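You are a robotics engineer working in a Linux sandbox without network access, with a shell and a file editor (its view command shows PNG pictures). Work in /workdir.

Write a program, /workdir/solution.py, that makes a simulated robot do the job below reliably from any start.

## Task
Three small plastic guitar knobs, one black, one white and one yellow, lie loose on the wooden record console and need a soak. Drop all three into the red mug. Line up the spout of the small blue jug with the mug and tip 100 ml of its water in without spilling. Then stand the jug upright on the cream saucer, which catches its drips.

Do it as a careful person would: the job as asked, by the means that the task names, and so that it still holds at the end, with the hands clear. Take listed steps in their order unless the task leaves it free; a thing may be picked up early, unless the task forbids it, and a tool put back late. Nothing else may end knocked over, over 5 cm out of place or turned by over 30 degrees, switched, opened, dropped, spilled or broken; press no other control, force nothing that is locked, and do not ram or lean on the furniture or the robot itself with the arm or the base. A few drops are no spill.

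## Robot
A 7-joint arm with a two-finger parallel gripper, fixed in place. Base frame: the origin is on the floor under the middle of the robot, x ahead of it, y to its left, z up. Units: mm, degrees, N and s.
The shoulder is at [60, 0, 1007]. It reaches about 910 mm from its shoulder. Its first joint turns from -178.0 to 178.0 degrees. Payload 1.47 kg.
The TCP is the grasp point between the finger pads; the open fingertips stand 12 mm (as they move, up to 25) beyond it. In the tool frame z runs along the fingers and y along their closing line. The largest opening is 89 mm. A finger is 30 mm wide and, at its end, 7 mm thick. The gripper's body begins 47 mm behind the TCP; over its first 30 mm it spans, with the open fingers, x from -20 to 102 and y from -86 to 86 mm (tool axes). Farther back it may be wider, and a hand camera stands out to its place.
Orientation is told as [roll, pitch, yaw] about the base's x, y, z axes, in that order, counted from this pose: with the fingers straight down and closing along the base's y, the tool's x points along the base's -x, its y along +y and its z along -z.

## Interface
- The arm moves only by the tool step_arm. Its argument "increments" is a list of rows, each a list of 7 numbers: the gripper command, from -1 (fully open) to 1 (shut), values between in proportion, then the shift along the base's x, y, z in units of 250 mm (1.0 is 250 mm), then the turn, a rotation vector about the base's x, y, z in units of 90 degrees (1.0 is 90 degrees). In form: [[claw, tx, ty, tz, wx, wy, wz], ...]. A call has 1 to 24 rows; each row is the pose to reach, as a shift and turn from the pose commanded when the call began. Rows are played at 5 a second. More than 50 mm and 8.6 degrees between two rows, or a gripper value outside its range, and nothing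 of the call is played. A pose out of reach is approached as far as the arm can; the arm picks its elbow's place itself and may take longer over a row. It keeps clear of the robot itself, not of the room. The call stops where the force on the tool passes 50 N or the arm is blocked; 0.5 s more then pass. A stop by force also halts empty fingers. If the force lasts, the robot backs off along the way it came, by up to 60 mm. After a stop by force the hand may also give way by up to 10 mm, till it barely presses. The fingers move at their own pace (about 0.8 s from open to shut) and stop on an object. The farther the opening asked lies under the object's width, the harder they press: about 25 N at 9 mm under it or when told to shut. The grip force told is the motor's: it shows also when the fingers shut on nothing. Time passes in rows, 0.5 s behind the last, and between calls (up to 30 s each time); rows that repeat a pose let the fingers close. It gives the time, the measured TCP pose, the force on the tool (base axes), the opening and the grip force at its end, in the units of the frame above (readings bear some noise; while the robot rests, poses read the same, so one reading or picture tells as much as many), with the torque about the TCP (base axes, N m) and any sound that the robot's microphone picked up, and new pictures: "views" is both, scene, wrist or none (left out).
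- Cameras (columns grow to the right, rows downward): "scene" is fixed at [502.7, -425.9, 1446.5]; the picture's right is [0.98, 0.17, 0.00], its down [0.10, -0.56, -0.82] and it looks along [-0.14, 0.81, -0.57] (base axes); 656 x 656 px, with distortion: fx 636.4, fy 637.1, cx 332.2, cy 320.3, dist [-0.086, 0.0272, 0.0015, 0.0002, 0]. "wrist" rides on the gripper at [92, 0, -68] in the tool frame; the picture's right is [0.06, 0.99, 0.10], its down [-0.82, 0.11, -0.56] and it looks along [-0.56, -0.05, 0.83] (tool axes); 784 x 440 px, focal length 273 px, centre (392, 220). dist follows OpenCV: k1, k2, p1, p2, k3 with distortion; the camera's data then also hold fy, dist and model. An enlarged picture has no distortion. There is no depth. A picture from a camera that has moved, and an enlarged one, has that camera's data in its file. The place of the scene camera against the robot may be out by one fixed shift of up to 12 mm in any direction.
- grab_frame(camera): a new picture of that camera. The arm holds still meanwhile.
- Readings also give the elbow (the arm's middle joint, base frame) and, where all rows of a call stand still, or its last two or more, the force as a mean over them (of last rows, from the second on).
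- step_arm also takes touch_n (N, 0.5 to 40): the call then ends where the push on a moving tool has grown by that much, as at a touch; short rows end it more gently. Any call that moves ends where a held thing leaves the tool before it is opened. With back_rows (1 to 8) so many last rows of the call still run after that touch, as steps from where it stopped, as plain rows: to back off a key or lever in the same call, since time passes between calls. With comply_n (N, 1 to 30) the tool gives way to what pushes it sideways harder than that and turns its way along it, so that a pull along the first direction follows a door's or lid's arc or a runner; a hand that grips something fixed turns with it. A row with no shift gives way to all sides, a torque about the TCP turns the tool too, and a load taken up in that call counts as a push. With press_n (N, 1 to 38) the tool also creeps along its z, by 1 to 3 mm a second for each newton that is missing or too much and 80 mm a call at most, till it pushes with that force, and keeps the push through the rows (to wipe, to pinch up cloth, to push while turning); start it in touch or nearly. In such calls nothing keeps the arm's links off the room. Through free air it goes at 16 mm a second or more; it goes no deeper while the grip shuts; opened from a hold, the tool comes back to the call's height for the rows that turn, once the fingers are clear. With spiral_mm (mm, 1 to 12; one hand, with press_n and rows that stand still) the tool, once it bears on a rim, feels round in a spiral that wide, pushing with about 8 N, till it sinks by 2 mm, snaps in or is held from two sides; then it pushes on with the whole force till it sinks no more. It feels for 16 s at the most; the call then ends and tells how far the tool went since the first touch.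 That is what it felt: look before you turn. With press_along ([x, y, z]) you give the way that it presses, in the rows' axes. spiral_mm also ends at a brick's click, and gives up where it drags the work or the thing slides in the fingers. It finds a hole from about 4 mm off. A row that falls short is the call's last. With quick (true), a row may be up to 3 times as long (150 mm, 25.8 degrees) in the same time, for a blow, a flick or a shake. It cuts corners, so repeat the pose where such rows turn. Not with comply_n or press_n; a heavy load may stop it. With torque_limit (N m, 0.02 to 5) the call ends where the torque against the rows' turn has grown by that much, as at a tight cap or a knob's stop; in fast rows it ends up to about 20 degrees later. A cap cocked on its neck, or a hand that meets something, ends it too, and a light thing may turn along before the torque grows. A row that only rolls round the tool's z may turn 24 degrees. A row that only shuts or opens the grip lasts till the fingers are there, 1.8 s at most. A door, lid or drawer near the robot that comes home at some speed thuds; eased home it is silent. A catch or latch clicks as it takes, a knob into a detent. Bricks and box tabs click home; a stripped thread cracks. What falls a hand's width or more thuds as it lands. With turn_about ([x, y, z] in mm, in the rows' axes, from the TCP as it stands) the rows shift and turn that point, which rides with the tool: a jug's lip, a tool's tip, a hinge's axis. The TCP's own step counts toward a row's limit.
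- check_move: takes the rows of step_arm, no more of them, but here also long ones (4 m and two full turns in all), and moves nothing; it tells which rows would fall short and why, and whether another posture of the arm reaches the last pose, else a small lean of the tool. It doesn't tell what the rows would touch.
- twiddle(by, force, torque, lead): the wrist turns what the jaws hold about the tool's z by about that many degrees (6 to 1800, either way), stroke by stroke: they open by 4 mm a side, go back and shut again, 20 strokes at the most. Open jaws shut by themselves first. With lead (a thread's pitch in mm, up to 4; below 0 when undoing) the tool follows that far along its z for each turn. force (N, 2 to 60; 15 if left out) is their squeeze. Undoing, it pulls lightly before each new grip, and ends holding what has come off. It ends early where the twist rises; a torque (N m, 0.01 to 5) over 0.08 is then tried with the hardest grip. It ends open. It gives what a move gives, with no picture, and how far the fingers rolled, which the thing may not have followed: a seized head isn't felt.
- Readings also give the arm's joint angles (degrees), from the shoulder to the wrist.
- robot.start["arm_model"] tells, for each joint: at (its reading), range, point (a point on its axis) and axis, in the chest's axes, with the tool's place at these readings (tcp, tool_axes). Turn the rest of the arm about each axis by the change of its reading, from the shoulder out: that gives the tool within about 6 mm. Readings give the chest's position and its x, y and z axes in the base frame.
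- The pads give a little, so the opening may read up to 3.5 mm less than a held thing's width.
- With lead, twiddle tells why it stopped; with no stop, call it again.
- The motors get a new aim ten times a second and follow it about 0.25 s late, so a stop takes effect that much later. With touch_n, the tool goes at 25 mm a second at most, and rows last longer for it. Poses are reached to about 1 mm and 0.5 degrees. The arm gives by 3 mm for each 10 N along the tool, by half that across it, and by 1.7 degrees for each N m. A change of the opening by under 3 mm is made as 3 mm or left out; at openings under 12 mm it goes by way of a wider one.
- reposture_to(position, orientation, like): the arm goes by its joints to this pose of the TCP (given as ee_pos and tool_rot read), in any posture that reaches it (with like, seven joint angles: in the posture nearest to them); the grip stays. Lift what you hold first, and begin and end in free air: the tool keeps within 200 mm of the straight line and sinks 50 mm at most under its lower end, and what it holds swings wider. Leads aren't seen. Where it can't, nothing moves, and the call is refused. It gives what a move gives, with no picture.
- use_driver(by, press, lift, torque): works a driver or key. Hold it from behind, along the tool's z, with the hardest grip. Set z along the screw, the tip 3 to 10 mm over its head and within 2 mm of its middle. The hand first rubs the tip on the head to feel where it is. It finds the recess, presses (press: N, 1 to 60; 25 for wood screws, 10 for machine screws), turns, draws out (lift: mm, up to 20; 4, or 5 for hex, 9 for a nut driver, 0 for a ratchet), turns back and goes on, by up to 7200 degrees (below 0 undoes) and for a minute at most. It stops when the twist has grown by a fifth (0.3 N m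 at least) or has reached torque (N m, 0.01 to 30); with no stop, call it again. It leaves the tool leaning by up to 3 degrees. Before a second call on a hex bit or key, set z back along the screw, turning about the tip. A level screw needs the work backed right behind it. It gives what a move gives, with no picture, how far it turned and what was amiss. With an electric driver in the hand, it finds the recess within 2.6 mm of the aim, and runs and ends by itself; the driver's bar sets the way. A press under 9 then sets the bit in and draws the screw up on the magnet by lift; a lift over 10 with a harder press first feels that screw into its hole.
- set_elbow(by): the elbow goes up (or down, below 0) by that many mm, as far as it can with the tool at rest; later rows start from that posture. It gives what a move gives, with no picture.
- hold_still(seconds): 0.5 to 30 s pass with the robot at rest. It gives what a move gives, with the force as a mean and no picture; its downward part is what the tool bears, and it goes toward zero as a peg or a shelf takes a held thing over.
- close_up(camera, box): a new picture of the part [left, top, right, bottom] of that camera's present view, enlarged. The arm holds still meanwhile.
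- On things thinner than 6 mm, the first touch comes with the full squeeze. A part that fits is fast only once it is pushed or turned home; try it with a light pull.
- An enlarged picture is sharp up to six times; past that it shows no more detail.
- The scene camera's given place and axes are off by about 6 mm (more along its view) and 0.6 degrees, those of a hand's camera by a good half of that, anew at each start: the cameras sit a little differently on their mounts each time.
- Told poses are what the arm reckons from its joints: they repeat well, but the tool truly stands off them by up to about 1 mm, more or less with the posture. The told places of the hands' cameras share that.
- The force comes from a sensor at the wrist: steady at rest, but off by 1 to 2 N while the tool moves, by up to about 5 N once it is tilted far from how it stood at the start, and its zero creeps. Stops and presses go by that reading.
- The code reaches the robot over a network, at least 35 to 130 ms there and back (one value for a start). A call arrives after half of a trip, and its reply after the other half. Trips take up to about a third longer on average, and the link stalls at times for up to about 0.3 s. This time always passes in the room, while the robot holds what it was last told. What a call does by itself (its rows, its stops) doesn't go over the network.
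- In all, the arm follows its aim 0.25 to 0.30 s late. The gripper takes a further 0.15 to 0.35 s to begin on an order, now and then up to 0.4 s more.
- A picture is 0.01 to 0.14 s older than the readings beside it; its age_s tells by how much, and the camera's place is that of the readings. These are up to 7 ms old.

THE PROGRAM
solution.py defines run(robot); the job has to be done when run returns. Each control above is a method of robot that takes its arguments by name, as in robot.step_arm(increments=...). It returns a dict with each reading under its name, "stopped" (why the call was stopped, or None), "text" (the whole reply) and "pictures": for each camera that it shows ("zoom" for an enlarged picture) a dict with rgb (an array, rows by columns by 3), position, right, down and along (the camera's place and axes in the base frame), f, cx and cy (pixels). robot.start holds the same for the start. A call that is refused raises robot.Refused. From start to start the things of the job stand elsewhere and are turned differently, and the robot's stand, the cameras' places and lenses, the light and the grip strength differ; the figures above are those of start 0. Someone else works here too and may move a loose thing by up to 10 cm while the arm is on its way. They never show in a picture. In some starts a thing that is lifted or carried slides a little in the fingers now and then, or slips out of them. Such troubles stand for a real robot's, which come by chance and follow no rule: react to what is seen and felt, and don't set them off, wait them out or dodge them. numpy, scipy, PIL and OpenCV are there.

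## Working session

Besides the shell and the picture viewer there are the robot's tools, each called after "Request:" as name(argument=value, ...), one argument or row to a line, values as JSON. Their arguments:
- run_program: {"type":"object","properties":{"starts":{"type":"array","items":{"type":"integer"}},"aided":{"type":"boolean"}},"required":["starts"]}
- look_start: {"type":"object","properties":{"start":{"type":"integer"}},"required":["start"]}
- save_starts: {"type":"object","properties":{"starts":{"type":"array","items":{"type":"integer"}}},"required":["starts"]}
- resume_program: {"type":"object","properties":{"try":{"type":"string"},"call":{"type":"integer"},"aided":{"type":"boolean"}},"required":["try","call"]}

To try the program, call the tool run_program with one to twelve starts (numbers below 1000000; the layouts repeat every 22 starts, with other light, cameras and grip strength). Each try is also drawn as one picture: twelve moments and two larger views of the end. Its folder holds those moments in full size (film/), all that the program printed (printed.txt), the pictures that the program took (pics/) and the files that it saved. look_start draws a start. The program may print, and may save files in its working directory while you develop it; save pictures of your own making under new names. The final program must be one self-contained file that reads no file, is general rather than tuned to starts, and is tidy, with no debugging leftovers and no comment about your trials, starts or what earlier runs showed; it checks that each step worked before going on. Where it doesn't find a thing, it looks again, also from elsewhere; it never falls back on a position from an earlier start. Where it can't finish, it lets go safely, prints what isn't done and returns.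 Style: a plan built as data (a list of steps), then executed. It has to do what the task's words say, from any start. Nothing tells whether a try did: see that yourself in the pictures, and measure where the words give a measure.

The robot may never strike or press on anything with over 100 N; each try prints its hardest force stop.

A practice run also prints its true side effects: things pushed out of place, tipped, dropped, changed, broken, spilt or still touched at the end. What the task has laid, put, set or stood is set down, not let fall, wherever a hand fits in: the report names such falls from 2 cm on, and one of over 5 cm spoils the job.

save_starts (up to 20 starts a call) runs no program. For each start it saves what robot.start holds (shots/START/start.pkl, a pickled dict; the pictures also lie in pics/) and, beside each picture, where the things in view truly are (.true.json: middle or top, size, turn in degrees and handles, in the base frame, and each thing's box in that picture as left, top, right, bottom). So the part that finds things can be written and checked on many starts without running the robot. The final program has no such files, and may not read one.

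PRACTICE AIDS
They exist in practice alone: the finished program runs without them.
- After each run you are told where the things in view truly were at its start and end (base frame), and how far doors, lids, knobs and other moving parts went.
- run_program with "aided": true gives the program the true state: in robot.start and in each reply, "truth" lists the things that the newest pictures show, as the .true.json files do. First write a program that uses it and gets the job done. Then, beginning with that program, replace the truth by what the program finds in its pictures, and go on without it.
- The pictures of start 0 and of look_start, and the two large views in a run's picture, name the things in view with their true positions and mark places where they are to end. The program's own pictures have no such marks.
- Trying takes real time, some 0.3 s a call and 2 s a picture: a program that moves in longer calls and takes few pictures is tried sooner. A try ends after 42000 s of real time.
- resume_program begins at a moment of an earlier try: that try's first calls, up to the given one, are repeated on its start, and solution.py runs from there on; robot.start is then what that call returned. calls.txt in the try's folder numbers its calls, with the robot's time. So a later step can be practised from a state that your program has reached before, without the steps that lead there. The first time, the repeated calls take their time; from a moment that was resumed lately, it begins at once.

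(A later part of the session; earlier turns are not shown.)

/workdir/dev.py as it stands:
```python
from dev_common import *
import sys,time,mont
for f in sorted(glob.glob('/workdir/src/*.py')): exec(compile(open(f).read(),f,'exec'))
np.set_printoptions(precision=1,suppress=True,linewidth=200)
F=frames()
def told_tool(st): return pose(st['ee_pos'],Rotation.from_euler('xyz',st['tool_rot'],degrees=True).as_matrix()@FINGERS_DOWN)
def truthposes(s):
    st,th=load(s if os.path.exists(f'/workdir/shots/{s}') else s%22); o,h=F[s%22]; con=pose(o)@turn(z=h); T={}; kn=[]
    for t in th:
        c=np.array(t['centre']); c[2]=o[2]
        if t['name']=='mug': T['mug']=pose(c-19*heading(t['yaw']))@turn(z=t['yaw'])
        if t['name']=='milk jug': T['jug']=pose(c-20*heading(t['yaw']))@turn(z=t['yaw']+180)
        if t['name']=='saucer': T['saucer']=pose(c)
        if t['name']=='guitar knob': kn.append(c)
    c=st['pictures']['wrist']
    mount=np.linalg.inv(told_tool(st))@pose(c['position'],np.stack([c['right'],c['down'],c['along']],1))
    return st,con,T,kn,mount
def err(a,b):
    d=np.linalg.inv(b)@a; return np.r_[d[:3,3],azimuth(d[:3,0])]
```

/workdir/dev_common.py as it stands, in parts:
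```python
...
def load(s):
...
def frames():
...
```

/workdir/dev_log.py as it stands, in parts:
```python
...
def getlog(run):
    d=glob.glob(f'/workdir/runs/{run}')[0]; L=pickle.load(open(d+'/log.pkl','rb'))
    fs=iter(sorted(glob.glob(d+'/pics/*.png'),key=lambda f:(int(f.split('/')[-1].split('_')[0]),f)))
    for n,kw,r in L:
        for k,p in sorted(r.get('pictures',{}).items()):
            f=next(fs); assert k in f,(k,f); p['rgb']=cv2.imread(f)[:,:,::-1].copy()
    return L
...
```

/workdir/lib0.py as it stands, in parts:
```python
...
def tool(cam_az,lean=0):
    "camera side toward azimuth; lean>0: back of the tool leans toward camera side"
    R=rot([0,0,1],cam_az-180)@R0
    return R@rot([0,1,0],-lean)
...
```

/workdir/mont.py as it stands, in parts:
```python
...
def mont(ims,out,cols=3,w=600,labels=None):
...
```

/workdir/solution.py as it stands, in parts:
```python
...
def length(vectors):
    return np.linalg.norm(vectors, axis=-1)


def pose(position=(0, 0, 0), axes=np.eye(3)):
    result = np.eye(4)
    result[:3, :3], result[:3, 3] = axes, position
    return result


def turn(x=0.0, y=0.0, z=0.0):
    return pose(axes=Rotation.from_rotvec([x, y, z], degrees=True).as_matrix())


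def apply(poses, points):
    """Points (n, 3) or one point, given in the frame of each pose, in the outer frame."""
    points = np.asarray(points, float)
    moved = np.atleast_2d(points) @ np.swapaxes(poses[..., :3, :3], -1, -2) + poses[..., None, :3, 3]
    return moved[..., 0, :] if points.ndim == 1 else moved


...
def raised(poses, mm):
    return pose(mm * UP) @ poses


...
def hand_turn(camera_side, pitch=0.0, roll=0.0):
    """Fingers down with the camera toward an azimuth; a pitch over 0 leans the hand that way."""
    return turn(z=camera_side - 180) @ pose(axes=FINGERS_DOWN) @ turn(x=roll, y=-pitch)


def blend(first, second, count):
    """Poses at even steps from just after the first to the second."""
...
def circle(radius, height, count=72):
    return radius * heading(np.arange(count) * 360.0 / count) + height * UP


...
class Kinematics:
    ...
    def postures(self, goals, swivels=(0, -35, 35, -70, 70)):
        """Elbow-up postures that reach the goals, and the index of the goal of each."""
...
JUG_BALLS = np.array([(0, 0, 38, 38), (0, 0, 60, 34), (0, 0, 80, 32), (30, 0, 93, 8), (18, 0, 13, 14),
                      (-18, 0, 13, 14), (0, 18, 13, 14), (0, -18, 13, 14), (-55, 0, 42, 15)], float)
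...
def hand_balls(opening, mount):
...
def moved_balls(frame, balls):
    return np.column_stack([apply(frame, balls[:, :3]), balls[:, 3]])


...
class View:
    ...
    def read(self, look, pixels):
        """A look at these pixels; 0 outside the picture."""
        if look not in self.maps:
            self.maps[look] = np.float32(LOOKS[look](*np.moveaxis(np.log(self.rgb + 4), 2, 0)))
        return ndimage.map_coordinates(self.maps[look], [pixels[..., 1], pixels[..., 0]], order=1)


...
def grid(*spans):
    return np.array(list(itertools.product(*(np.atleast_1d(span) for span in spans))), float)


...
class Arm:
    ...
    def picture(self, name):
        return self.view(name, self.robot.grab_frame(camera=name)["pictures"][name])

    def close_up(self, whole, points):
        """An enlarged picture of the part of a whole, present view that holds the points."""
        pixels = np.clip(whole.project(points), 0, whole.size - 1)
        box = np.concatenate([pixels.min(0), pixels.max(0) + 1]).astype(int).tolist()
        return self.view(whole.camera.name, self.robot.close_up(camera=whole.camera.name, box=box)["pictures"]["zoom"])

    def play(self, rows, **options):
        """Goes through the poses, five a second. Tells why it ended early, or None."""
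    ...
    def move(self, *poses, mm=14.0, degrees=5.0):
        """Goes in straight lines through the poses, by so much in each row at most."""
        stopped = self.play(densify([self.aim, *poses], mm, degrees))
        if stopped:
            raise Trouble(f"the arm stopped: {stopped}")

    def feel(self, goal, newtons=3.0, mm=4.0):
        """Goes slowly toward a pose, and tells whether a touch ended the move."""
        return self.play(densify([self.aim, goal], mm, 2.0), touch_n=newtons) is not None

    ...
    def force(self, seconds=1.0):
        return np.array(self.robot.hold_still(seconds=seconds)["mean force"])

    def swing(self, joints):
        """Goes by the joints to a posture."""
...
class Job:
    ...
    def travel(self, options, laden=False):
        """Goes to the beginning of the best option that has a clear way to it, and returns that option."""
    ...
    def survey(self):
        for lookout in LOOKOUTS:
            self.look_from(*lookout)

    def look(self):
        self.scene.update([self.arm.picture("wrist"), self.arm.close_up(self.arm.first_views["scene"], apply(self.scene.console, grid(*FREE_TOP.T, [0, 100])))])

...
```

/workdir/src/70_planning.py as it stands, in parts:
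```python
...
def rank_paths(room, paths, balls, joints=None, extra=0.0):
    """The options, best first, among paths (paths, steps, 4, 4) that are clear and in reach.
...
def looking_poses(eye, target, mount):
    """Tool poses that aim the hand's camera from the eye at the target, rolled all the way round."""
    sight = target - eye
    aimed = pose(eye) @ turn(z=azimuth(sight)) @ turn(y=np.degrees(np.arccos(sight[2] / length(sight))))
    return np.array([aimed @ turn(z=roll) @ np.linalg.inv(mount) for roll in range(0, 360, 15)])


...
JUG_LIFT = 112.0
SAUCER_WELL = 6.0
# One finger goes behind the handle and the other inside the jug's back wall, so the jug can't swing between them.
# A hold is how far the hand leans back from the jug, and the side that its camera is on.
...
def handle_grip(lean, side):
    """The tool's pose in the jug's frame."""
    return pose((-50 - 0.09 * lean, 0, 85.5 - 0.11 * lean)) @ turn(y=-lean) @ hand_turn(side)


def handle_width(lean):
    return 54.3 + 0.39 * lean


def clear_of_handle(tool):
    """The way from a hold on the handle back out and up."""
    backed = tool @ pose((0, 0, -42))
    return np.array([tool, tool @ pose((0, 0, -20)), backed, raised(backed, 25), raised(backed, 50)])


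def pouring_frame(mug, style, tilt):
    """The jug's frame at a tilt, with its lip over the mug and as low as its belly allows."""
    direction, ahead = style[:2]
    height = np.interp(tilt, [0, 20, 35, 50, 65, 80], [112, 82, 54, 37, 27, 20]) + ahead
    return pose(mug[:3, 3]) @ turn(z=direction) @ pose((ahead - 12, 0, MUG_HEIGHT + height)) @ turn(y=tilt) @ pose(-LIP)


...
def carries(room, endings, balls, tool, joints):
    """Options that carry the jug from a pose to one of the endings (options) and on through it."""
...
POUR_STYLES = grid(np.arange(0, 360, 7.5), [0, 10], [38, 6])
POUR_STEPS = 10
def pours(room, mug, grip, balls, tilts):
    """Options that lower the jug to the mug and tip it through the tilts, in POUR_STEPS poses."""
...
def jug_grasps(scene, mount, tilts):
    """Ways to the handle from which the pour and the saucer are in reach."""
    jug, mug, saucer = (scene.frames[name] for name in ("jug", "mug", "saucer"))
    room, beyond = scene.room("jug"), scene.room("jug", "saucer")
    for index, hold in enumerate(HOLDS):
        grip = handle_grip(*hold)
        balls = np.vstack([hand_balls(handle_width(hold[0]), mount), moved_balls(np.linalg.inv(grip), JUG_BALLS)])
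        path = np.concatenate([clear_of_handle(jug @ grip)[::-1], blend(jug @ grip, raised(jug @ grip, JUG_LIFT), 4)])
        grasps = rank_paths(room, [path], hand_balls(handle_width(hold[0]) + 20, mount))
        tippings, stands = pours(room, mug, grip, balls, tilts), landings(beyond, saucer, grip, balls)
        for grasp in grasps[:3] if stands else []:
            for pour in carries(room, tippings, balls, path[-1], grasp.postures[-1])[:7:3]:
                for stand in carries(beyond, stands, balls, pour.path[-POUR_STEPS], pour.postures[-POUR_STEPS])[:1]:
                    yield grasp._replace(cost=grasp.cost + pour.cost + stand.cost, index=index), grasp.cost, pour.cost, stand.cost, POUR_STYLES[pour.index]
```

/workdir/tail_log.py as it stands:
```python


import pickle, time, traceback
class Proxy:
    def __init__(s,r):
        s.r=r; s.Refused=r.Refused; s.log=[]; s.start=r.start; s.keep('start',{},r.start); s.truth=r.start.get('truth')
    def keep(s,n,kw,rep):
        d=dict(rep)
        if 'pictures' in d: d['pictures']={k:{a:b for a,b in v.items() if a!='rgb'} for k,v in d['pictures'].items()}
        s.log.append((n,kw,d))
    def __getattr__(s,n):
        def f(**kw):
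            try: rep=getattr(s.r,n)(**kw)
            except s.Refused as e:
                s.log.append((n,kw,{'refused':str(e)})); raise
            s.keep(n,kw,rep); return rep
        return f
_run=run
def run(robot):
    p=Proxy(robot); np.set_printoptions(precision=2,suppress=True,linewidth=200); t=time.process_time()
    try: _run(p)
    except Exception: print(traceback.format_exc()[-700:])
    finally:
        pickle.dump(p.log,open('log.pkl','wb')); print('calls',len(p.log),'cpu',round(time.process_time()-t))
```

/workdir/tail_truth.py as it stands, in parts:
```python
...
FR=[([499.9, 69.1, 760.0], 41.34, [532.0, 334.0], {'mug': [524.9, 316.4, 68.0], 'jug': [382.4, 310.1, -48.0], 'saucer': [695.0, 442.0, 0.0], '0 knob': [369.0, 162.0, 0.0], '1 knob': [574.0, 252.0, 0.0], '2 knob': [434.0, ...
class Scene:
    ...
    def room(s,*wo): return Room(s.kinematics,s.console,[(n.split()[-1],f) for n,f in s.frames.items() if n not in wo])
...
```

View /workdir/v/m.jpg

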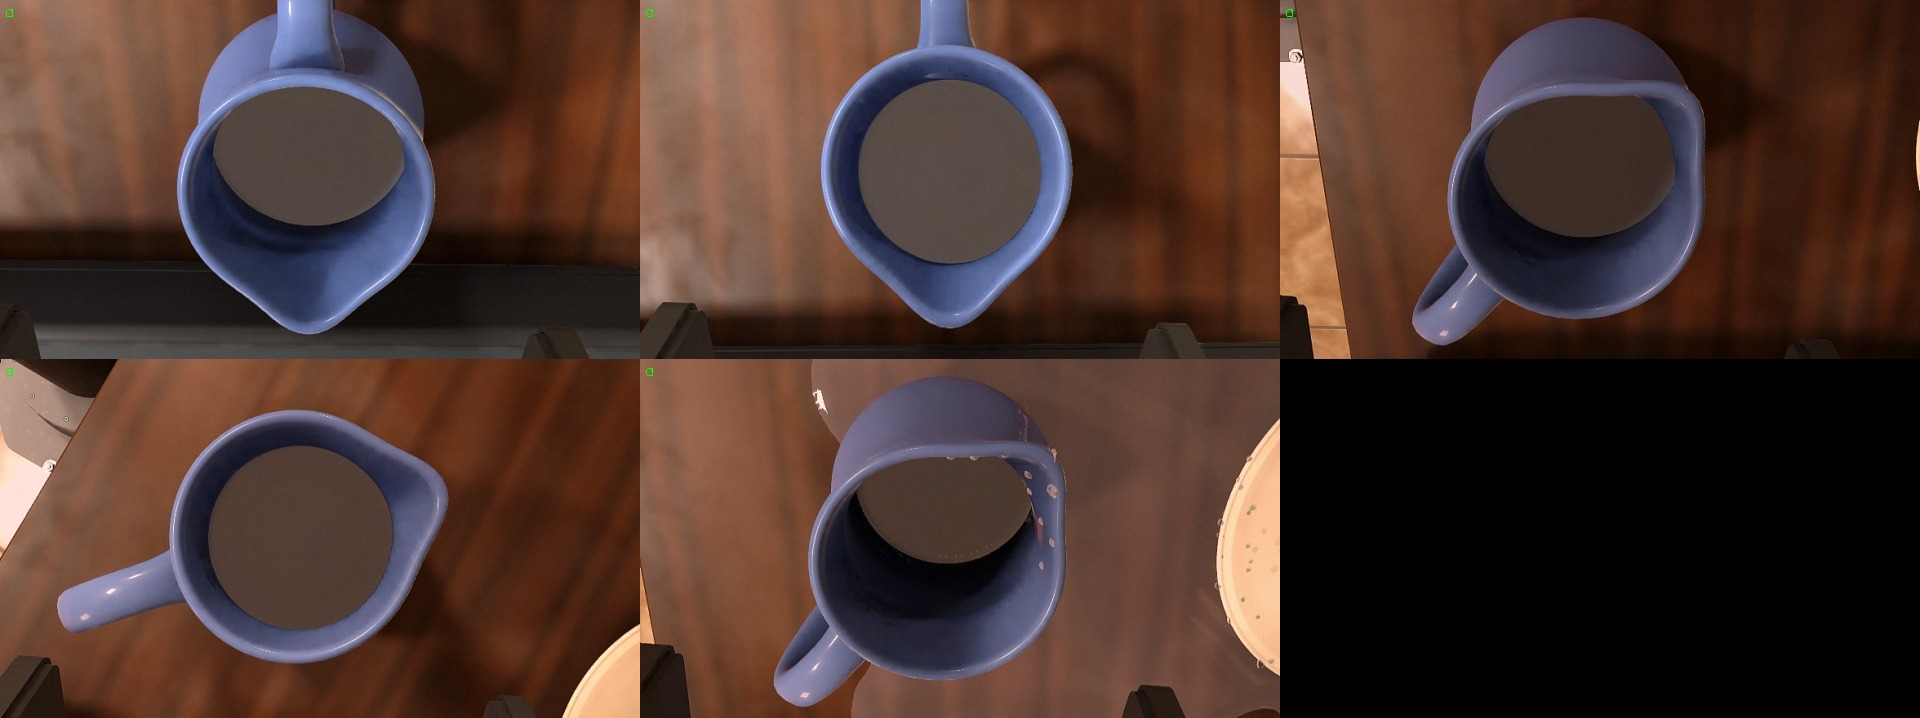

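```bash
cd /workdir && python3 - <<'E'
p='/workdir/src/70_planning.py'; s=open(p).read()
a=s.index("# One finger goes behind the handle"); b=s.index("def pouring_frame")
s=s[:a]+'''JUG_OPENING, JUG_WIDTH = 32.0, 10.0
# The fingers pinch the jug's wall beside the handle: a pinch on the thin handle itself would let the jug swing.
# A hold is the pinch's bearing from the spout, and how far the hand leans toward the handle.
HOLDS = grid([14, 4, 22], [122, -122])


def wall_grip(lean, bearing):
    """The tool's pose in the jug's frame, with the camera on the handle's side."""
    side = np.sign(bearing)
    return turn(z=bearing) @ pose((25.5, 0, 86)) @ turn(y=2) @ hand_turn(90 * side, lean) @ pose((0, 0, -11))


def clear_of_jug(tool):
    """The way from a hold on the jug back out and up."""
    backed = tool @ pose((0, 0, -38))
    return np.array([tool, tool @ pose((0, 0, -19)), backed, raised(backed, 15), raised(backed, 30)])


'''+s[b:]
s=s.replace("handle_grip(*hold)","wall_grip(*hold)").replace("handle_width(hold[0]) + 20","JUG_OPENING").replace("handle_width(hold[0])","JUG_WIDTH").replace("clear_of_handle","clear_of_jug")
open(p,'w').write(s)
E
cat > exp1.py <<'E'


def run(robot):
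    job=Job(robot); arm=job.arm; sc=job.scene
    lay=int(np.argmin([length(np.array(f[0][:2])-sc.console[:2,3]) for f in FR]))
    TH,LEAN={4:(62,14),6:(105,22),8:(70,4),15:(76,22),17:(80,14),19:(85,22),0:(73,28)}[lay]
    job.survey(); job.look()
    mouth=np.vstack([circle(42,100),circle(40,35)])
    def peer():
        j=sc.frames["jug"]; used=[]
        for lat in (80,45):
            tools=np.concatenate([looking_poses(e,apply(j,(0,0,80)),arm.mount) for e in apply(j,circle(lat,240,12)) if all(length(e-u)>80 for u in used)])
            job.travel(rank_paths(sc.room(),tools[:,None],arm.balls()+(0,0,0,12),extra=3*(1+tools[:,2,2])))
            v=arm.picture('wrist'); used.append(v.eye); arm.close_up(v,apply(sc.frames["jug"],mouth))
    peer(); job.look()
    jug=sc.frames['jug']; room=sc.room('jug')
    spots=apply(sc.console,grid([120,180,240],[120,200,280],30))
    spots=[p for p in spots if length((p-sc.frames['mug'][:3,3])[:2])>100]
    def plan():
      for hold in [(LEAN,122),(LEAN,-122)]:
        grip=wall_grip(*hold)
        balls=np.vstack([hand_balls(10,arm.mount),moved_balls(np.linalg.inv(grip),JUG_BALLS)])
        path=np.concatenate([clear_of_jug(jug@grip)[::-1],blend(jug@grip,raised(jug@grip,JUG_LIFT),4)])
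        for g in rank_paths(room,[path],hand_balls(32,arm.mount))[:2]:
            for p in spots:
                for way in carries(room,pours(room,pose(p),grip,balls,(38,TH)),balls,path[-1],g.postures[-1])[:1]:
                    if way.cost<2: return grip,g,way,pose(p)
    grip,g,way,mug=plan()
    def held():
        v=arm.picture('wrist'); t=[t for t in robot.log[-1][2]['truth'] if t['name']=='milk jug'][0]
        arm.close_up(v,apply(arm.tool@np.linalg.inv(grip),np.vstack([mouth,[(-82,0,80),(-82,0,50)]]))); print(t['tilt'],f'w{arm.width}',end=' | ')
    arm.grip(32); job.travel([g]); job.look(); arm.move(*g.path[:5],mm=9); arm.grip(0); held()
    arm.move(g.path[-1],mm=10); held(); arm.move(*way.path[:-POUR_STEPS+3],mm=14,degrees=4); f0=arm.force(); held()
    def tip(a,b,step):
        return arm.play(np.array([pouring_frame(mug,POUR_STYLES[way.index],t)@grip for t in np.linspace(a,b,int(abs(b-a)/step)+1)]))
    tip(38,60,0.8); held(); tip(60,TH,0.6); held(); arm.force(4); held()
    tip(TH,38,2.5); held(); print(TH,arm.force()-f0)
    arm.move(*way.path[:-POUR_STEPS+2][::-1],g.path[-1],raised(g.path[4],12),mm=14,degrees=4); arm.feel(raised(g.path[4],-6))
    arm.grip(32); arm.move(*g.path[:5][::-1],mm=9); job.look(); peer()
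E
cat src/*.py tail_truth.py exp1.py tail_log.py > solution.py
```

```text
(no output)
```

Request:
run_program(
  starts=[59],
  aided=true,
)

```text
start 59: the program ran to its end; ended at 76 s after 59 calls; force stops 0; side effects: spilled 71 ml or g; something was spilt; picture: runs/020_start59/film.png
truly, at the start (base frame, mm): guitar knob middle [382.0, 155.0, 777.0], turned 104.0 degrees; mug middle [446.0, 406.0, 817.0], turned 99.0 degrees; guitar knob middle [276.0, 289.0, 777.0], turned 36.0 degrees; guitar knob middle [403.0, 277.0, 777.0], turned 138.0 degrees; milk jug middle [566.0, 232.0, 820.0], turned 130.0 degrees; saucer middle [642.0, 456.0, 780.0], turned 159.0 degrees; record washer felt lips middle [356.0, 519.0, 932.0], slid to -0.0 (shut 0.0, open 4.0); record washer suction arm middle [400.0, 555.0, 939.0], turned to 0.0 degrees (shut 0.0, open 50.0); record washer platter middle [230.0, 655.0, 912.0], turned to -0.0 degrees (shut 0.0, open 360.0); disc case middle [497.0, 679.0, 1352.0], turned -50.0 degrees; disc case middle [480.0, 696.0, 1352.0], turned -50.0 degrees; disc case middle [472.0, 704.0, 1352.0], turned -50.0 degrees; record washer middle [243.0, 640.0, 876.0], turned -50.0 degrees; disc case middle [468.0, 716.0, 1352.0], turned -50.0 degrees; disc case middle [450.0, 732.0, 1352.0], turned -50.0 degrees; record washer vacuum switch middle [88.0, 512.0, 836.0], turned to -0.0 degrees (shut 0.0, open 50.0)
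truly, at the end (base frame, mm): guitar knob middle [382.0, 155.0, 777.0], turned 104.0 degrees; mug middle [446.0, 406.0, 817.0], turned 99.0 degrees; guitar knob middle [276.0, 289.0, 777.0], turned 36.0 degrees; guitar knob middle [403.0, 277.0, 777.0], turned 138.0 degrees; milk jug middle [572.0, 227.0, 820.0], turned 148.0 degrees; saucer middle [642.0, 456.0, 780.0], turned 159.0 degrees; mixer phono mute button middle [622.0, 122.0, 828.0], slid to -0.0 (shut 0.0, open 3.0); mixer phono pan knob middle [657.0, 145.0, 835.0], turned to 135.0 degrees (shut 0.0, open 270.0); mixer phono tone knob middle [691.0, 173.0, 835.0], turned to 135.0 degrees (shut 0.0, open 270.0); mixer tape mute button middle [655.0, 82.0, 828.0], slid to -0.0 (shut 0.0, open 3.0); mixer tape pan knob middle [690.0, 105.0, 835.0], turned to 135.0 degrees (shut 0.0, open 270.0); mixer phono gain knob middle [725.0, 201.0, 835.0], turned to 135.0 degrees (shut 0.0, open 270.0); mixer phono fader middle [540.0, 48.0, 833.0], slid to 0.0 (shut 0.0, open 70.0); mixer tape tone knob middle [724.0, 133.0, 835.0], turned to 135.0 degrees (shut 0.0, open 270.0); mixer tape gain knob middle [758.0, 161.0, 835.0], turned to 135.0 degrees (shut 0.0, open 270.0); mixer tape fader middle [573.0, 8.0, 833.0], slid to 0.0 (shut 0.0, open 70.0)
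truly, parts that move: record washer felt lips slides from 0 (shut) to 4 (open) mm: -0 at the start, -0 to -0 on the way, -0 at the end; record washer suction arm turns from 0 (shut) to 50 (open) degrees: 0 at the start, 0 to 0 on the way, 0 at the end; record washer platter turns from 0 (shut) to 360 (open) degrees: -0 at the start, -0 to -0 on the way, -0 at the end; record washer vacuum switch turns from 0 (shut) to 50 (open) degrees: -0 at the start, -0 to -0 on the way, -0 at the end; mixer phono mute button slides from 0 (shut) to 3 (open) mm: -0 at the start, -0 to -0 on the way, -0 at the end; mixer phono fader slides from 0 (shut) to 70 (open) mm: 0 at the start, 0 to 0 on the way, 0 at the end; mixer phono pan knob turns from 0 (shut) to 270 (open) degrees: 135 at the start, 135 to 135 on the way, 135 at the end; mixer phono tone knob turns from 0 (shut) to 270 (open) degrees: 135 at the start, 135 to 135 on the way, 135 at the end
0 w12.2 | 1 w12.2 | 33 w10.5 | 54 w10.5 | 70 w10.5 | 70 w10.5 | 32 w10.5 | 76 [-0.01  0.17  0.42]
calls 60 cpu 1
```

```bash
cd /workdir && sed -i 's/HOLDS = grid(\[14, 4, 22\]/HOLDS = grid([4, 12]/' src/70_planning.py && sed -i 's/TH,LEAN={.*}\[lay\]/TH,LEAN={4:(62,12),6:(105,12),8:(77,4),17:(81,12),19:(86,12),0:(73,12)}[lay]/' exp1.py && cat src/*.py tail_truth.py exp1.py tail_log.py > solution.py;  (python3 dev_plan.py j 0 1 2 3 4 5 6 7 8 9 10 > /tmp/a & python3 dev_plan.py j 11 12 13 14 15 16 17 18 19 20 21 > /tmp/b; wait; cat /tmp/a /tmp/b)
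```

```text
0 4a:3.8 4b:3.7 12a:3.5 12b:3.2 2.6
1 4a:3.4 12a:3.5 12b:5.3 1.7
2 4a:3.3 4b:4.0 12a:3.6 12b:4.3 2.4
3 4a:3.0 4b:3.1 12a:5.0 12b:4.6 2.2
4 4a:2.5 4b:3.5 12a:2.5 12b:3.1 2.3
5 12a:4.2 12b:4.7 1.4
6 4a:2.8 4b:2.9 12a:2.6 12b:2.8 2.7
7 4a:2.6 12a:2.6 12b:4.1 2.3
8 4a:2.7 4b:3.2 12a:2.6 12b:3.1 2.8
9 4a:2.6 4b:5.3 12a:2.6 12b:4.2 2.4
10 4a:4.1 4b:4.5 12a:3.6 12b:3.9 3.3
11 4a:3.4 4b:3.6 12a:4.7 12b:3.3 2.2
12 4a:3.4 12a:3.2 1.0
13 4a:2.8 4b:2.9 12a:2.7 12b:2.7 2.4
14 4a:3.2 4b:4.9 12a:2.9 12b:4.2 2.2
15 4a:3.5 4b:3.2 12a:2.8 12b:3.1 2.3
16 4a:2.6 4b:3.6 12a:2.8 12b:3.0 2.2
17 4a:2.6 4b:3.0 12a:2.6 12b:3.2 2.6
18 4a:2.7 12a:2.7 12b:4.4 1.6
19 4a:2.6 4b:3.1 12a:2.6 12b:3.0 2.7
20 4a:3.9 4b:4.1 12a:3.7 12b:3.9 2.6
21 4a:3.5 4b:5.1 12a:3.5 12b:4.6 2.5
```

Request:
run_program(
  starts=[70,72,74,83,85],
  aided=true,
)

```text
start 70: the program ran to its end; ended at 70 s after 58 calls; force stops 0; side effects: spilled 46 ml or g; something was spilt; picture: runs/021_start70/film.png
truly, at the start (base frame, mm): guitar knob middle [319.0, 252.0, 774.0], turned -132.0 degrees; mug middle [441.0, 383.0, 814.0], turned 103.0 degrees; guitar knob middle [529.0, 252.0, 774.0], turned -51.0 degrees; guitar knob middle [282.0, 328.0, 774.0], turned 88.0 degrees; milk jug middle [407.0, 143.0, 817.0], turned -114.0 degrees; saucer middle [627.0, 398.0, 777.0], turned -6.0 degrees; record washer felt lips middle [309.0, 521.0, 929.0], slid to -0.0 (shut 0.0, open 4.0); record washer vacuum switch middle [41.0, 519.0, 833.0], turned to -0.0 degrees (shut 0.0, open 50.0); record washer suction arm middle [353.0, 556.0, 936.0], turned to 0.0 degrees (shut 0.0, open 50.0); record washer pump button middle [7.0, 582.0, 839.0], slid to -0.0 (shut 0.0, open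 3.0); record washer platter middle [186.0, 659.0, 909.0], turned to -0.0 degrees (shut 0.0, open 360.0); record washer middle [198.0, 644.0, 873.0], turned -52.0 degrees; record washer motor switch middle [-46.0, 629.0, 833.0], turned to -0.0 degrees (shut 0.0, open 50.0)
truly, at the end (base frame, mm): guitar knob middle [319.0, 252.0, 774.0], turned -132.0 degrees; mug middle [441.0, 383.0, 814.0], turned 103.0 degrees; guitar knob middle [529.0, 252.0, 774.0], turned -51.0 degrees; guitar knob middle [282.0, 328.0, 774.0], turned 88.0 degrees; milk jug middle [410.0, 145.0, 817.0], turned -109.0 degrees; saucer middle [627.0, 398.0, 777.0], turned -6.0 degrees; mixer phono fader middle [483.0, 46.0, 830.0], slid to 0.0 (shut 0.0, open 70.0); mixer phono mute button middle [566.0, 119.0, 825.0], slid to -0.0 (shut 0.0, open 3.0); mixer tape fader middle [515.0, 6.0, 830.0], slid to 0.0 (shut 0.0, open 70.0); mixer phono pan knob middle [602.0, 141.0, 832.0], turned to 135.0 degrees (shut 0.0, open 270.0); mixer tape mute button middle [599.0, 78.0, 825.0], slid to -0.0 (shut 0.0, open 3.0); mixer phono tone knob middle [637.0, 168.0, 832.0], turned to 135.0 degrees (shut 0.0, open 270.0); mixer synth fader middle [548.0, -35.0, 830.0], slid to 0.0 (shut 0.0, open 70.0); mixer tape pan knob middle [635.0, 100.0, 832.0], turned to 135.0 degrees (shut 0.0, open 270.0); mixer synth mute button middle [631.0, 37.0, 825.0], slid to -0.0 (shut 0.0, open 3.0); mixer tape tone knob middle [669.0, 127.0, 832.0], turned to 135.0 degrees (shut 0.0, open 270.0)
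truly, parts that move: record washer felt lips slides from 0 (shut) to 4 (open) mm: -0 at the start, -0 to -0 on the way, -0 at the end; record washer vacuum switch turns from 0 (shut) to 50 (open) degrees: -0 at the start, -0 to -0 on the way, -0 at the end; record washer suction arm turns from 0 (shut) to 50 (open) degrees: 0 at the start, 0 to 0 on the way, 0 at the end; record washer pump button slides from 0 (shut) to 3 (open) mm: -0 at the start, -0 to -0 on the way, -0 at the end; record washer platter turns from 0 (shut) to 360 (open) degrees: -0 at the start, -0 to -0 on the way, -0 at the end; record washer motor switch turns from 0 (shut) to 50 (open) degrees: -0 at the start, -0 to -0 on the way, -0 at the end; mixer phono mute button slides from 0 (shut) to 3 (open) mm: -0 at the start, -0 to -0 on the way, -0 at the end; mixer phono fader slides from 0 (shut) to 70 (open) mm: 0 at the start, 0 to 0 on the way, 0 at the end
1 w10.1 | 1 w10.1 | 37 w10.1 | 59 w10.1 | 61 w10.1 | 61 w10.1 | 37 w10.1 | 62 [ 0.14 -0.03  0.49]
calls 59 cpu 1

start 72: the program ran to its end; ended at 93 s after 62 calls; force stops 0; side effects: spilled 142 ml or g; something was spilt; picture: runs/021_start72/film.png
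truly, at the start (base frame, mm): guitar knob middle [530.0, 143.0, 776.0], turned 36.0 degrees; mug middle [370.0, 332.0, 817.0], turned 90.0 degrees; guitar knob middle [487.0, 375.0, 776.0], turned 49.0 degrees; guitar knob middle [451.0, 228.0, 776.0], turned 142.0 degrees; milk jug middle [381.0, 159.0, 820.0], turned 26.0 degrees; saucer middle [615.0, 335.0, 780.0], turned -149.0 degrees; record washer felt lips middle [314.0, 462.0, 932.0], slid to -0.0 (shut 0.0, open 4.0); mixer phono fader middle [487.0, -13.0, 833.0], slid to 0.0 (shut 0.0, open 70.0); record washer suction arm middle [359.0, 497.0, 939.0], turned to 0.0 degrees (shut 0.0, open 50.0); mixer phono mute button middle [570.0, 59.0, 828.0], slid to -0.0 (shut 0.0, open 3.0); mixer phono pan knob middle [607.0, 81.0, 835.0], turned to 135.0 degrees (shut 0.0, open 270.0); mixer tape fader middle [519.0, -54.0, 833.0], slid to 0.0 (shut 0.0, open 70.0); mixer phono tone knob middle [641.0, 109.0, 835.0], turned to 135.0 degrees (shut 0.0, open 270.0); mixer tape mute button middle [603.0, 18.0, 828.0], slid to -0.0 (shut 0.0, open 3.0); mixer tape pan knob middle [639.0, 41.0, 835.0], turned to 135.0 degrees (shut 0.0, open 270.0)
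truly, at the end (base frame, mm): guitar knob middle [530.0, 143.0, 776.0], turned 36.0 degrees; mug middle [370.0, 332.0, 817.0], turned 90.0 degrees; guitar knob middle [487.0, 375.0, 776.0], turned 49.0 degrees; guitar knob middle [451.0, 228.0, 776.0], turned 142.0 degrees; milk jug middle [377.0, 159.0, 820.0], turned 29.0 degrees; saucer middle [615.0, 335.0, 780.0], turned -149.0 degrees; mixer phono fader middle [487.0, -13.0, 833.0], slid to 0.0 (shut 0.0, open 70.0); mixer phono mute button middle [570.0, 59.0, 828.0], slid to -0.0 (shut 0.0, open 3.0); mixer tape fader middle [519.0, -54.0, 833.0], slid to 0.0 (shut 0.0, open 70.0); mixer phono pan knob middle [607.0, 81.0, 835.0], turned to 135.0 degrees (shut 0.0, open 270.0); mixer tape mute button middle [603.0, 18.0, 828.0], slid to -0.0 (shut 0.0, open 3.0); mixer phono tone knob middle [641.0, 109.0, 835.0], turned to 135.0 degrees (shut 0.0, open 270.0); mixer tape pan knob middle [639.0, 41.0, 835.0], turned to 135.0 degrees (shut 0.0, open 270.0); mixer synth fader middle [552.0, -94.0, 833.0], slid to 0.0 (shut 0.0, open 70.0); mixer synth mute button middle [635.0, -22.0, 828.0], slid to -0.0 (shut 0.0, open 3.0); mixer phono gain knob middle [676.0, 136.0, 835.0], turned to 135.0 degrees (shut 0.0, open 270.0)
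truly, parts that move: record washer felt lips slides from 0 (shut) to 4 (open) mm: -0 at the start, -0 to -0 on the way, -0 at the end; mixer phono fader slides from 0 (shut) to 70 (open) mm: 0 at the start, 0 to 0 on the way, 0 at the end; record washer suction arm turns from 0 (shut) to 50 (open) degrees: 0 at the start, 0 to 0 on the way, 0 at the end; mixer phono mute button slides from 0 (shut) to 3 (open) mm: -0 at the start, -0 to -0 on the way, -0 at the end; mixer phono pan knob turns from 0 (shut) to 270 (open) degrees: 135 at the start, 135 to 135 on the way, 135 at the end; mixer tape fader slides from 0 (shut) to 70 (open) mm: 0 at the start, 0 to 0 on the way, 0 at the end; mixer phono tone knob turns from 0 (shut) to 270 (open) degrees: 135 at the start, 135 to 135 on the way, 135 at the end; mixer tape mute button slides from 0 (shut) to 3 (open) mm: -0 at the start, -0 to -0 on the way, -0 at the end
1 w9.9 | 1 w9.9 | 37 w9.9 | 59 w9.9 | 104 w9.9 | 104 w9.9 | 37 w9.9 | 105 [-0.15 -0.13  1.41]
calls 63 cpu 1

start 74: the program ran to its end; ended at 83 s after 59 calls; force stops 0; side effects: spilled 99 ml or g; something was spilt; picture: runs/021_start74/film.png
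truly, at the start (base frame, mm): guitar knob middle [233.0, -596.0, 770.0], turned -54.0 degrees; mug middle [385.0, -386.0, 811.0], turned -19.0 degrees; guitar knob middle [353.0, -240.0, 770.0], turned 59.0 degrees; guitar knob middle [158.0, -426.0, 770.0], turned -1.0 degrees; milk jug middle [182.0, -522.0, 813.0], turned 155.0 degrees; saucer middle [442.0, -627.0, 773.0], turned 31.0 degrees; mixer phono fader middle [49.0, -534.0, 826.0], slid to 0.0 (shut 0.0, open 70.0); mixer tape fader middle [10.0, -568.0, 826.0], slid to 0.0 (shut 0.0, open 70.0); mixer phono mute button middle [125.0, -613.0, 822.0], slid to -0.0 (shut 0.0, open 3.0); mixer synth fader middle [-30.0, -602.0, 826.0], slid to 0.0 (shut 0.0, open 70.0); mixer phono pan knob middle [149.0, -649.0, 828.0], turned to 135.0 degrees (shut 0.0, open 270.0); mixer tape mute button middle [86.0, -648.0, 822.0], slid to -0.0 (shut 0.0, open 3.0)
truly, at the end (base frame, mm): guitar knob middle [233.0, -596.0, 770.0], turned -54.0 degrees; mug middle [385.0, -386.0, 811.0], turned -19.0 degrees; guitar knob middle [353.0, -240.0, 770.0], turned 59.0 degrees; guitar knob middle [158.0, -426.0, 770.0], turned -1.0 degrees; milk jug middle [184.0, -525.0, 813.0], turned 159.0 degrees; saucer middle [442.0, -627.0, 773.0], turned 31.0 degrees; mixer phono mute button middle [125.0, -613.0, 822.0], slid to -0.0 (shut 0.0, open 3.0); mixer phono fader middle [49.0, -534.0, 826.0], slid to 0.0 (shut 0.0, open 70.0); mixer phono pan knob middle [149.0, -649.0, 828.0], turned to 135.0 degrees (shut 0.0, open 270.0); mixer phono tone knob middle [177.0, -682.0, 828.0], turned to 135.0 degrees (shut 0.0, open 270.0); mixer tape mute button middle [86.0, -648.0, 822.0], slid to -0.0 (shut 0.0, open 3.0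); mixer tape fader middle [10.0, -568.0, 826.0], slid to 0.0 (shut 0.0, open 70.0); mixer tape pan knob middle [109.0, -683.0, 828.0], turned to 135.0 degrees (shut 0.0, open 270.0); mixer phono gain knob middle [206.0, -715.0, 828.0], turned to 135.0 degrees (shut 0.0, open 270.0); mixer tape tone knob middle [138.0, -716.0, 828.0], turned to 135.0 degrees (shut 0.0, open 270.0); mixer synth mute button middle [46.0, -682.0, 822.0], slid to -0.0 (shut 0.0, open 3.0)
truly, parts that move: mixer phono fader slides from 0 (shut) to 70 (open) mm: 0 at the start, 0 to 0 on the way, 0 at the end; mixer tape fader slides from 0 (shut) to 70 (open) mm: 0 at the start, 0 to 0 on the way, 0 at the end; mixer phono mute button slides from 0 (shut) to 3 (open) mm: -0 at the start, -0 to -0 on the way, -0 at the end; mixer synth fader slides from 0 (shut) to 70 (open) mm: 0 at the start, 0 to 0 on the way, 0 at the end; mixer phono pan knob turns from 0 (shut) to 270 (open) degrees: 135 at the start, 135 to 135 on the way, 135 at the end; mixer tape mute button slides from 0 (shut) to 3 (open) mm: -0 at the start, -0 to -0 on the way, -0 at the end; record washer felt lips slides from 0 (shut) to 4 (open) mm: -0 at the start, -0 to -0 on the way, -0 at the end; record washer suction arm turns from 0 (shut) to 50 (open) degrees: 0 at the start, 0 to 0 on the way, 0 at the end
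1 w9.1 | 1 w9.1 | 38 w9.1 | 60 w9.1 | 77 w9.1 | 77 w9.1 | 38 w9.1 | 77 [ 0.12 -0.19  0.99]
calls 60 cpu 1

start 83: the program ran to its end; ended at 83 s after 59 calls; force stops 0; side effects: spilled 104 ml or g; something was spilt; picture: runs/021_start83/film.png
truly, at the start (base frame, mm): guitar knob middle [490.0, 276.0, 760.0], turned -49.0 degrees; mug middle [341.0, 440.0, 801.0], turned -123.0 degrees; guitar knob middle [454.0, 471.0, 760.0], turned -146.0 degrees; guitar knob middle [199.0, 342.0, 760.0], turned -99.0 degrees; milk jug middle [390.0, 336.0, 804.0], turned -19.0 degrees; saucer middle [636.0, 440.0, 764.0], turned 140.0 degrees; record washer felt lips middle [256.0, 559.0, 916.0], slid to -0.0 (shut 0.0, open 4.0); record washer platter middle [126.0, 690.0, 896.0], turned to -0.0 degrees (shut 0.0, open 360.0); record washer vacuum switch middle [-12.0, 542.0, 820.0], turned to -0.0 degrees (shut 0.0, open 50.0); record washer pump button middle [-48.0, 603.0, 826.0], slid to -0.0 (shut 0.0, open 3.0); record washer suction arm middle [299.0, 596.0, 923.0], turned to 0.0 degrees (shut 0.0, open 50.0); record washer middle [139.0, 675.0, 860.0], turned -48.0 degrees; record washer motor switch middle [-104.0, 647.0, 820.0], turned to -0.0 degrees (shut 0.0, open 50.0)
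truly, at the end (base frame, mm): guitar knob middle [490.0, 276.0, 760.0], turned -49.0 degrees; mug middle [341.0, 440.0, 801.0], turned -123.0 degrees; guitar knob middle [454.0, 471.0, 760.0], turned -146.0 degrees; guitar knob middle [199.0, 342.0, 760.0], turned -99.0 degrees; milk jug middle [386.0, 339.0, 804.0], turned -14.0 degrees; saucer middle [636.0, 440.0, 764.0], turned 140.0 degrees; record washer felt lips middle [256.0, 559.0, 916.0], slid to -0.0 (shut 0.0, open 4.0); record washer suction arm middle [299.0, 596.0, 923.0], turned to 0.0 degrees (shut 0.0, open 50.0); mixer phono mute button middle [535.0, 171.0, 812.0], slid to -0.0 (shut 0.0, open 3.0); mixer phono pan knob middle [570.0, 195.0, 819.0], turned to 135.0 degrees (shut 0.0, open 270.0); mixer phono tone knob middle [602.0, 224.0, 819.0], turned to 135.0 degrees (shut 0.0, open 270.0); mixer phono fader middle [456.0, 94.0, 817.0], slid to 0.0 (shut 0.0, open 70.0); mixer phono gain knob middle [635.0, 254.0, 819.0], turned to 135.0 degrees (shut 0.0, open 270.0); mixer tape mute button middle [569.0, 132.0, 812.0], slid to -0.0 (shut 0.0, open 3.0); mixer tape pan knob middle [604.0, 156.0, 819.0], turned to 135.0 degrees (shut 0.0, open 270.0); mixer tape tone knob middle [637.0, 185.0, 819.0], turned to 135.0 degrees (shut 0.0, open 270.0)
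truly, parts that move: record washer felt lips slides from 0 (shut) to 4 (open) mm: -0 at the start, -0 to -0 on the way, -0 at the end; record washer platter turns from 0 (shut) to 360 (open) degrees: -0 at the start, -0 to -0 on the way, -0 at the end; record washer vacuum switch turns from 0 (shut) to 50 (open) degrees: -0 at the start, -0 to -0 on the way, -0 at the end; record washer pump button slides from 0 (shut) to 3 (open) mm: -0 at the start, -0 to -0 on the way, -0 at the end; record washer suction arm turns from 0 (shut) to 50 (open) degrees: 0 at the start, 0 to 0 on the way, 0 at the end; record washer motor switch turns from 0 (shut) to 50 (open) degrees: -0 at the start, -0 to -0 on the way, -0 at the end; mixer phono mute button slides from 0 (shut) to 3 (open) mm: -0 at the start, -0 to -0 on the way, -0 at the end; mixer phono fader slides from 0 (shut) to 70 (open) mm: 0 at the start, 0 to 0 on the way, 0 at the end
1 w10.1 | 1 w10.1 | 37 w10.1 | 59 w10.1 | 80 w10.1 | 80 w10.1 | 36 w10.1 | 81 [-0.34  0.01  0.61]
calls 60 cpu 1

start 85: the program ran to its end; ended at 81 s after 59 calls; force stops 0; side effects: spilled 108 ml or g; something was spilt; picture: runs/021_start85/film.png
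truly, at the start (base frame, mm): guitar knob middle [206.0, -238.0, 766.0], turned -5.0 degrees; mug middle [387.0, -379.0, 807.0], turned -10.0 degrees; guitar knob middle [324.0, -165.0, 766.0], turned 89.0 degrees; guitar knob middle [302.0, -432.0, 766.0], turned -21.0 degrees; milk jug middle [183.0, -393.0, 810.0], turned -131.0 degrees; saucer middle [414.0, -625.0, 770.0], turned 99.0 degrees; mixer tape fader middle [-4.0, -506.0, 823.0], slid to 0.0 (shut 0.0, open 70.0); mixer phono fader middle [34.0, -471.0, 823.0], slid to 0.0 (shut 0.0, open 70.0); mixer synth fader middle [-43.0, -541.0, 823.0], slid to 0.0 (shut 0.0, open 70.0); mixer drums fader middle [-82.0, -576.0, 823.0], slid to 0.0 (shut 0.0, open 70.0); mixer tape mute button middle [73.0, -584.0, 818.0], slid to -0.0 (shut 0.0, open 3.0); mixer phono mute button middle [112.0, -549.0, 818.0], slid to -0.0 (shut 0.0, open 3.0); mixer synth mute button middle [34.0, -619.0, 818.0], slid to -0.0 (shut 0.0, open 3.0); mixer mic fader middle [-120.0, -611.0, 823.0], slid to 0.0 (shut 0.0, open 70.0); mixer tape pan knob middle [97.0, -619.0, 825.0], turned to 135.0 degrees (shut 0.0, open 270.0); mixer phono pan knob middle [136.0, -584.0, 825.0], turned to 135.0 degrees (shut 0.0, open 270.0)
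truly, at the end (base frame, mm): guitar knob middle [206.0, -238.0, 766.0], turned -5.0 degrees; mug middle [387.0, -379.0, 807.0], turned -10.0 degrees; guitar knob middle [324.0, -165.0, 766.0], turned 89.0 degrees; guitar knob middle [302.0, -432.0, 766.0], turned -21.0 degrees; milk jug middle [187.0, -384.0, 810.0], turned -117.0 degrees; saucer middle [414.0, -625.0, 770.0], turned 99.0 degrees; mixer phono fader middle [34.0, -471.0, 823.0], slid to 0.0 (shut 0.0, open 70.0); mixer phono mute button middle [112.0, -549.0, 818.0], slid to -0.0 (shut 0.0, open 3.0); mixer phono pan knob middle [136.0, -584.0, 825.0], turned to 135.0 degrees (shut 0.0, open 270.0); record washer felt lips middle [496.0, -267.0, 922.0], slid to -0.0 (shut 0.0, open 4.0); mixer tape fader middle [-4.0, -506.0, 823.0], slid to 0.0 (shut 0.0, open 70.0); mixer phono tone knob middle [166.0, -617.0, 825.0], turned to 135.0 degrees (shut 0.0, open 270.0); mixer tape mute button middle [73.0, -584.0, 818.0], slid to -0.0 (shut 0.0, open 3.0); record washer suction arm middle [535.0, -309.0, 929.0], turned to 0.0 degrees (shut 0.0, open 50.0); mixer tape pan knob middle [97.0, -619.0, 825.0], turned to 135.0 degrees (shut 0.0, open 270.0); mixer phono gain knob middle [195.0, -649.0, 825.0], turned to 135.0 degrees (shut 0.0, open 270.0)
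truly, parts that move: mixer tape fader slides from 0 (shut) to 70 (open) mm: 0 at the start, 0 to 0 on the way, 0 at the end; mixer phono fader slides from 0 (shut) to 70 (open) mm: 0 at the start, 0 to 0 on the way, 0 at the end; mixer synth fader slides from 0 (shut) to 70 (open) mm: 0 at the start, 0 to 0 on the way, 0 at the end; mixer drums fader slides from 0 (shut) to 70 (open) mm: 0 at the start, 0 to 0 on the way, 0 at the end; mixer tape mute button slides from 0 (shut) to 3 (open) mm: -0 at the start, -0 to -0 on the way, -0 at the end; mixer phono mute button slides from 0 (shut) to 3 (open) mm: -0 at the start, -0 to -0 on the way, -0 at the end; mixer synth mute button slides from 0 (shut) to 3 (open) mm: -0 at the start, -0 to -0 on the way, -0 at the end; mixer mic fader slides from 0 (shut) to 70 (open) mm: 0 at the start, 0 to 0 on the way, 0 at the end
1 w9.9 | 1 w9.9 | 34 w9.2 | 56 w9.2 | 82 w9.2 | 82 w9.2 | 34 w9.2 | 86 [-0.23 -0.23  0.82]
calls 60 cpu 1
```

```bash
cd /workdir && python3 - <<'E'
from dev_log import *
ims=[]
for run,sel in (('021_start74',(2,4,5,6,7,8)),('021_start83',(4,5,6))):
    L=getlog(run); z=[r['pictures']['zoom']['rgb'][:,:,::-1].copy() for n,kw,r in L if n=='close_up' and kw['camera']=='wrist']
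    ims+=[z[i] for i in sel]
mont.mont(ims,'v/m.jpg',3,600,['0','38','60','77','77 after','38 after','38','60','81'])
import collections
c=collections.Counter()
for s in range(40):
    st,th=load(s)
    for t in th:
        if t['name'] in('guitar knob','mug','milk jug','saucer'): c[t['name'],t['tilt'],t['size'][2]]+=1
print(c); print([t for t in th if t['name']=='milk jug'])
E
```

```text
Counter({('guitar knob', 0, 13.0): 45, ('mug', 0, 95.0): 40, ('milk jug', 0, 100.0): 40, ('saucer', 0, 20.0): 40, ('guitar knob', 0, 14.0): 39, ('guitar knob', 0, 15.0): 36})
[{'name': 'milk jug', 'centre': [390.0, 336.0, 804.0], 'size': [115.0, 75.0, 100.0], 'yaw': -19.0, 'tilt': 0, 'foot_top_z': [754.0, 854.0], 'handles': [[441.0, 319.0, 817.0]], 'box': [330, 389, 399, 456], 'box_scene': [330, 389, 399, 456], 'box_wrist': [376, 180, 415, 244]}]
```

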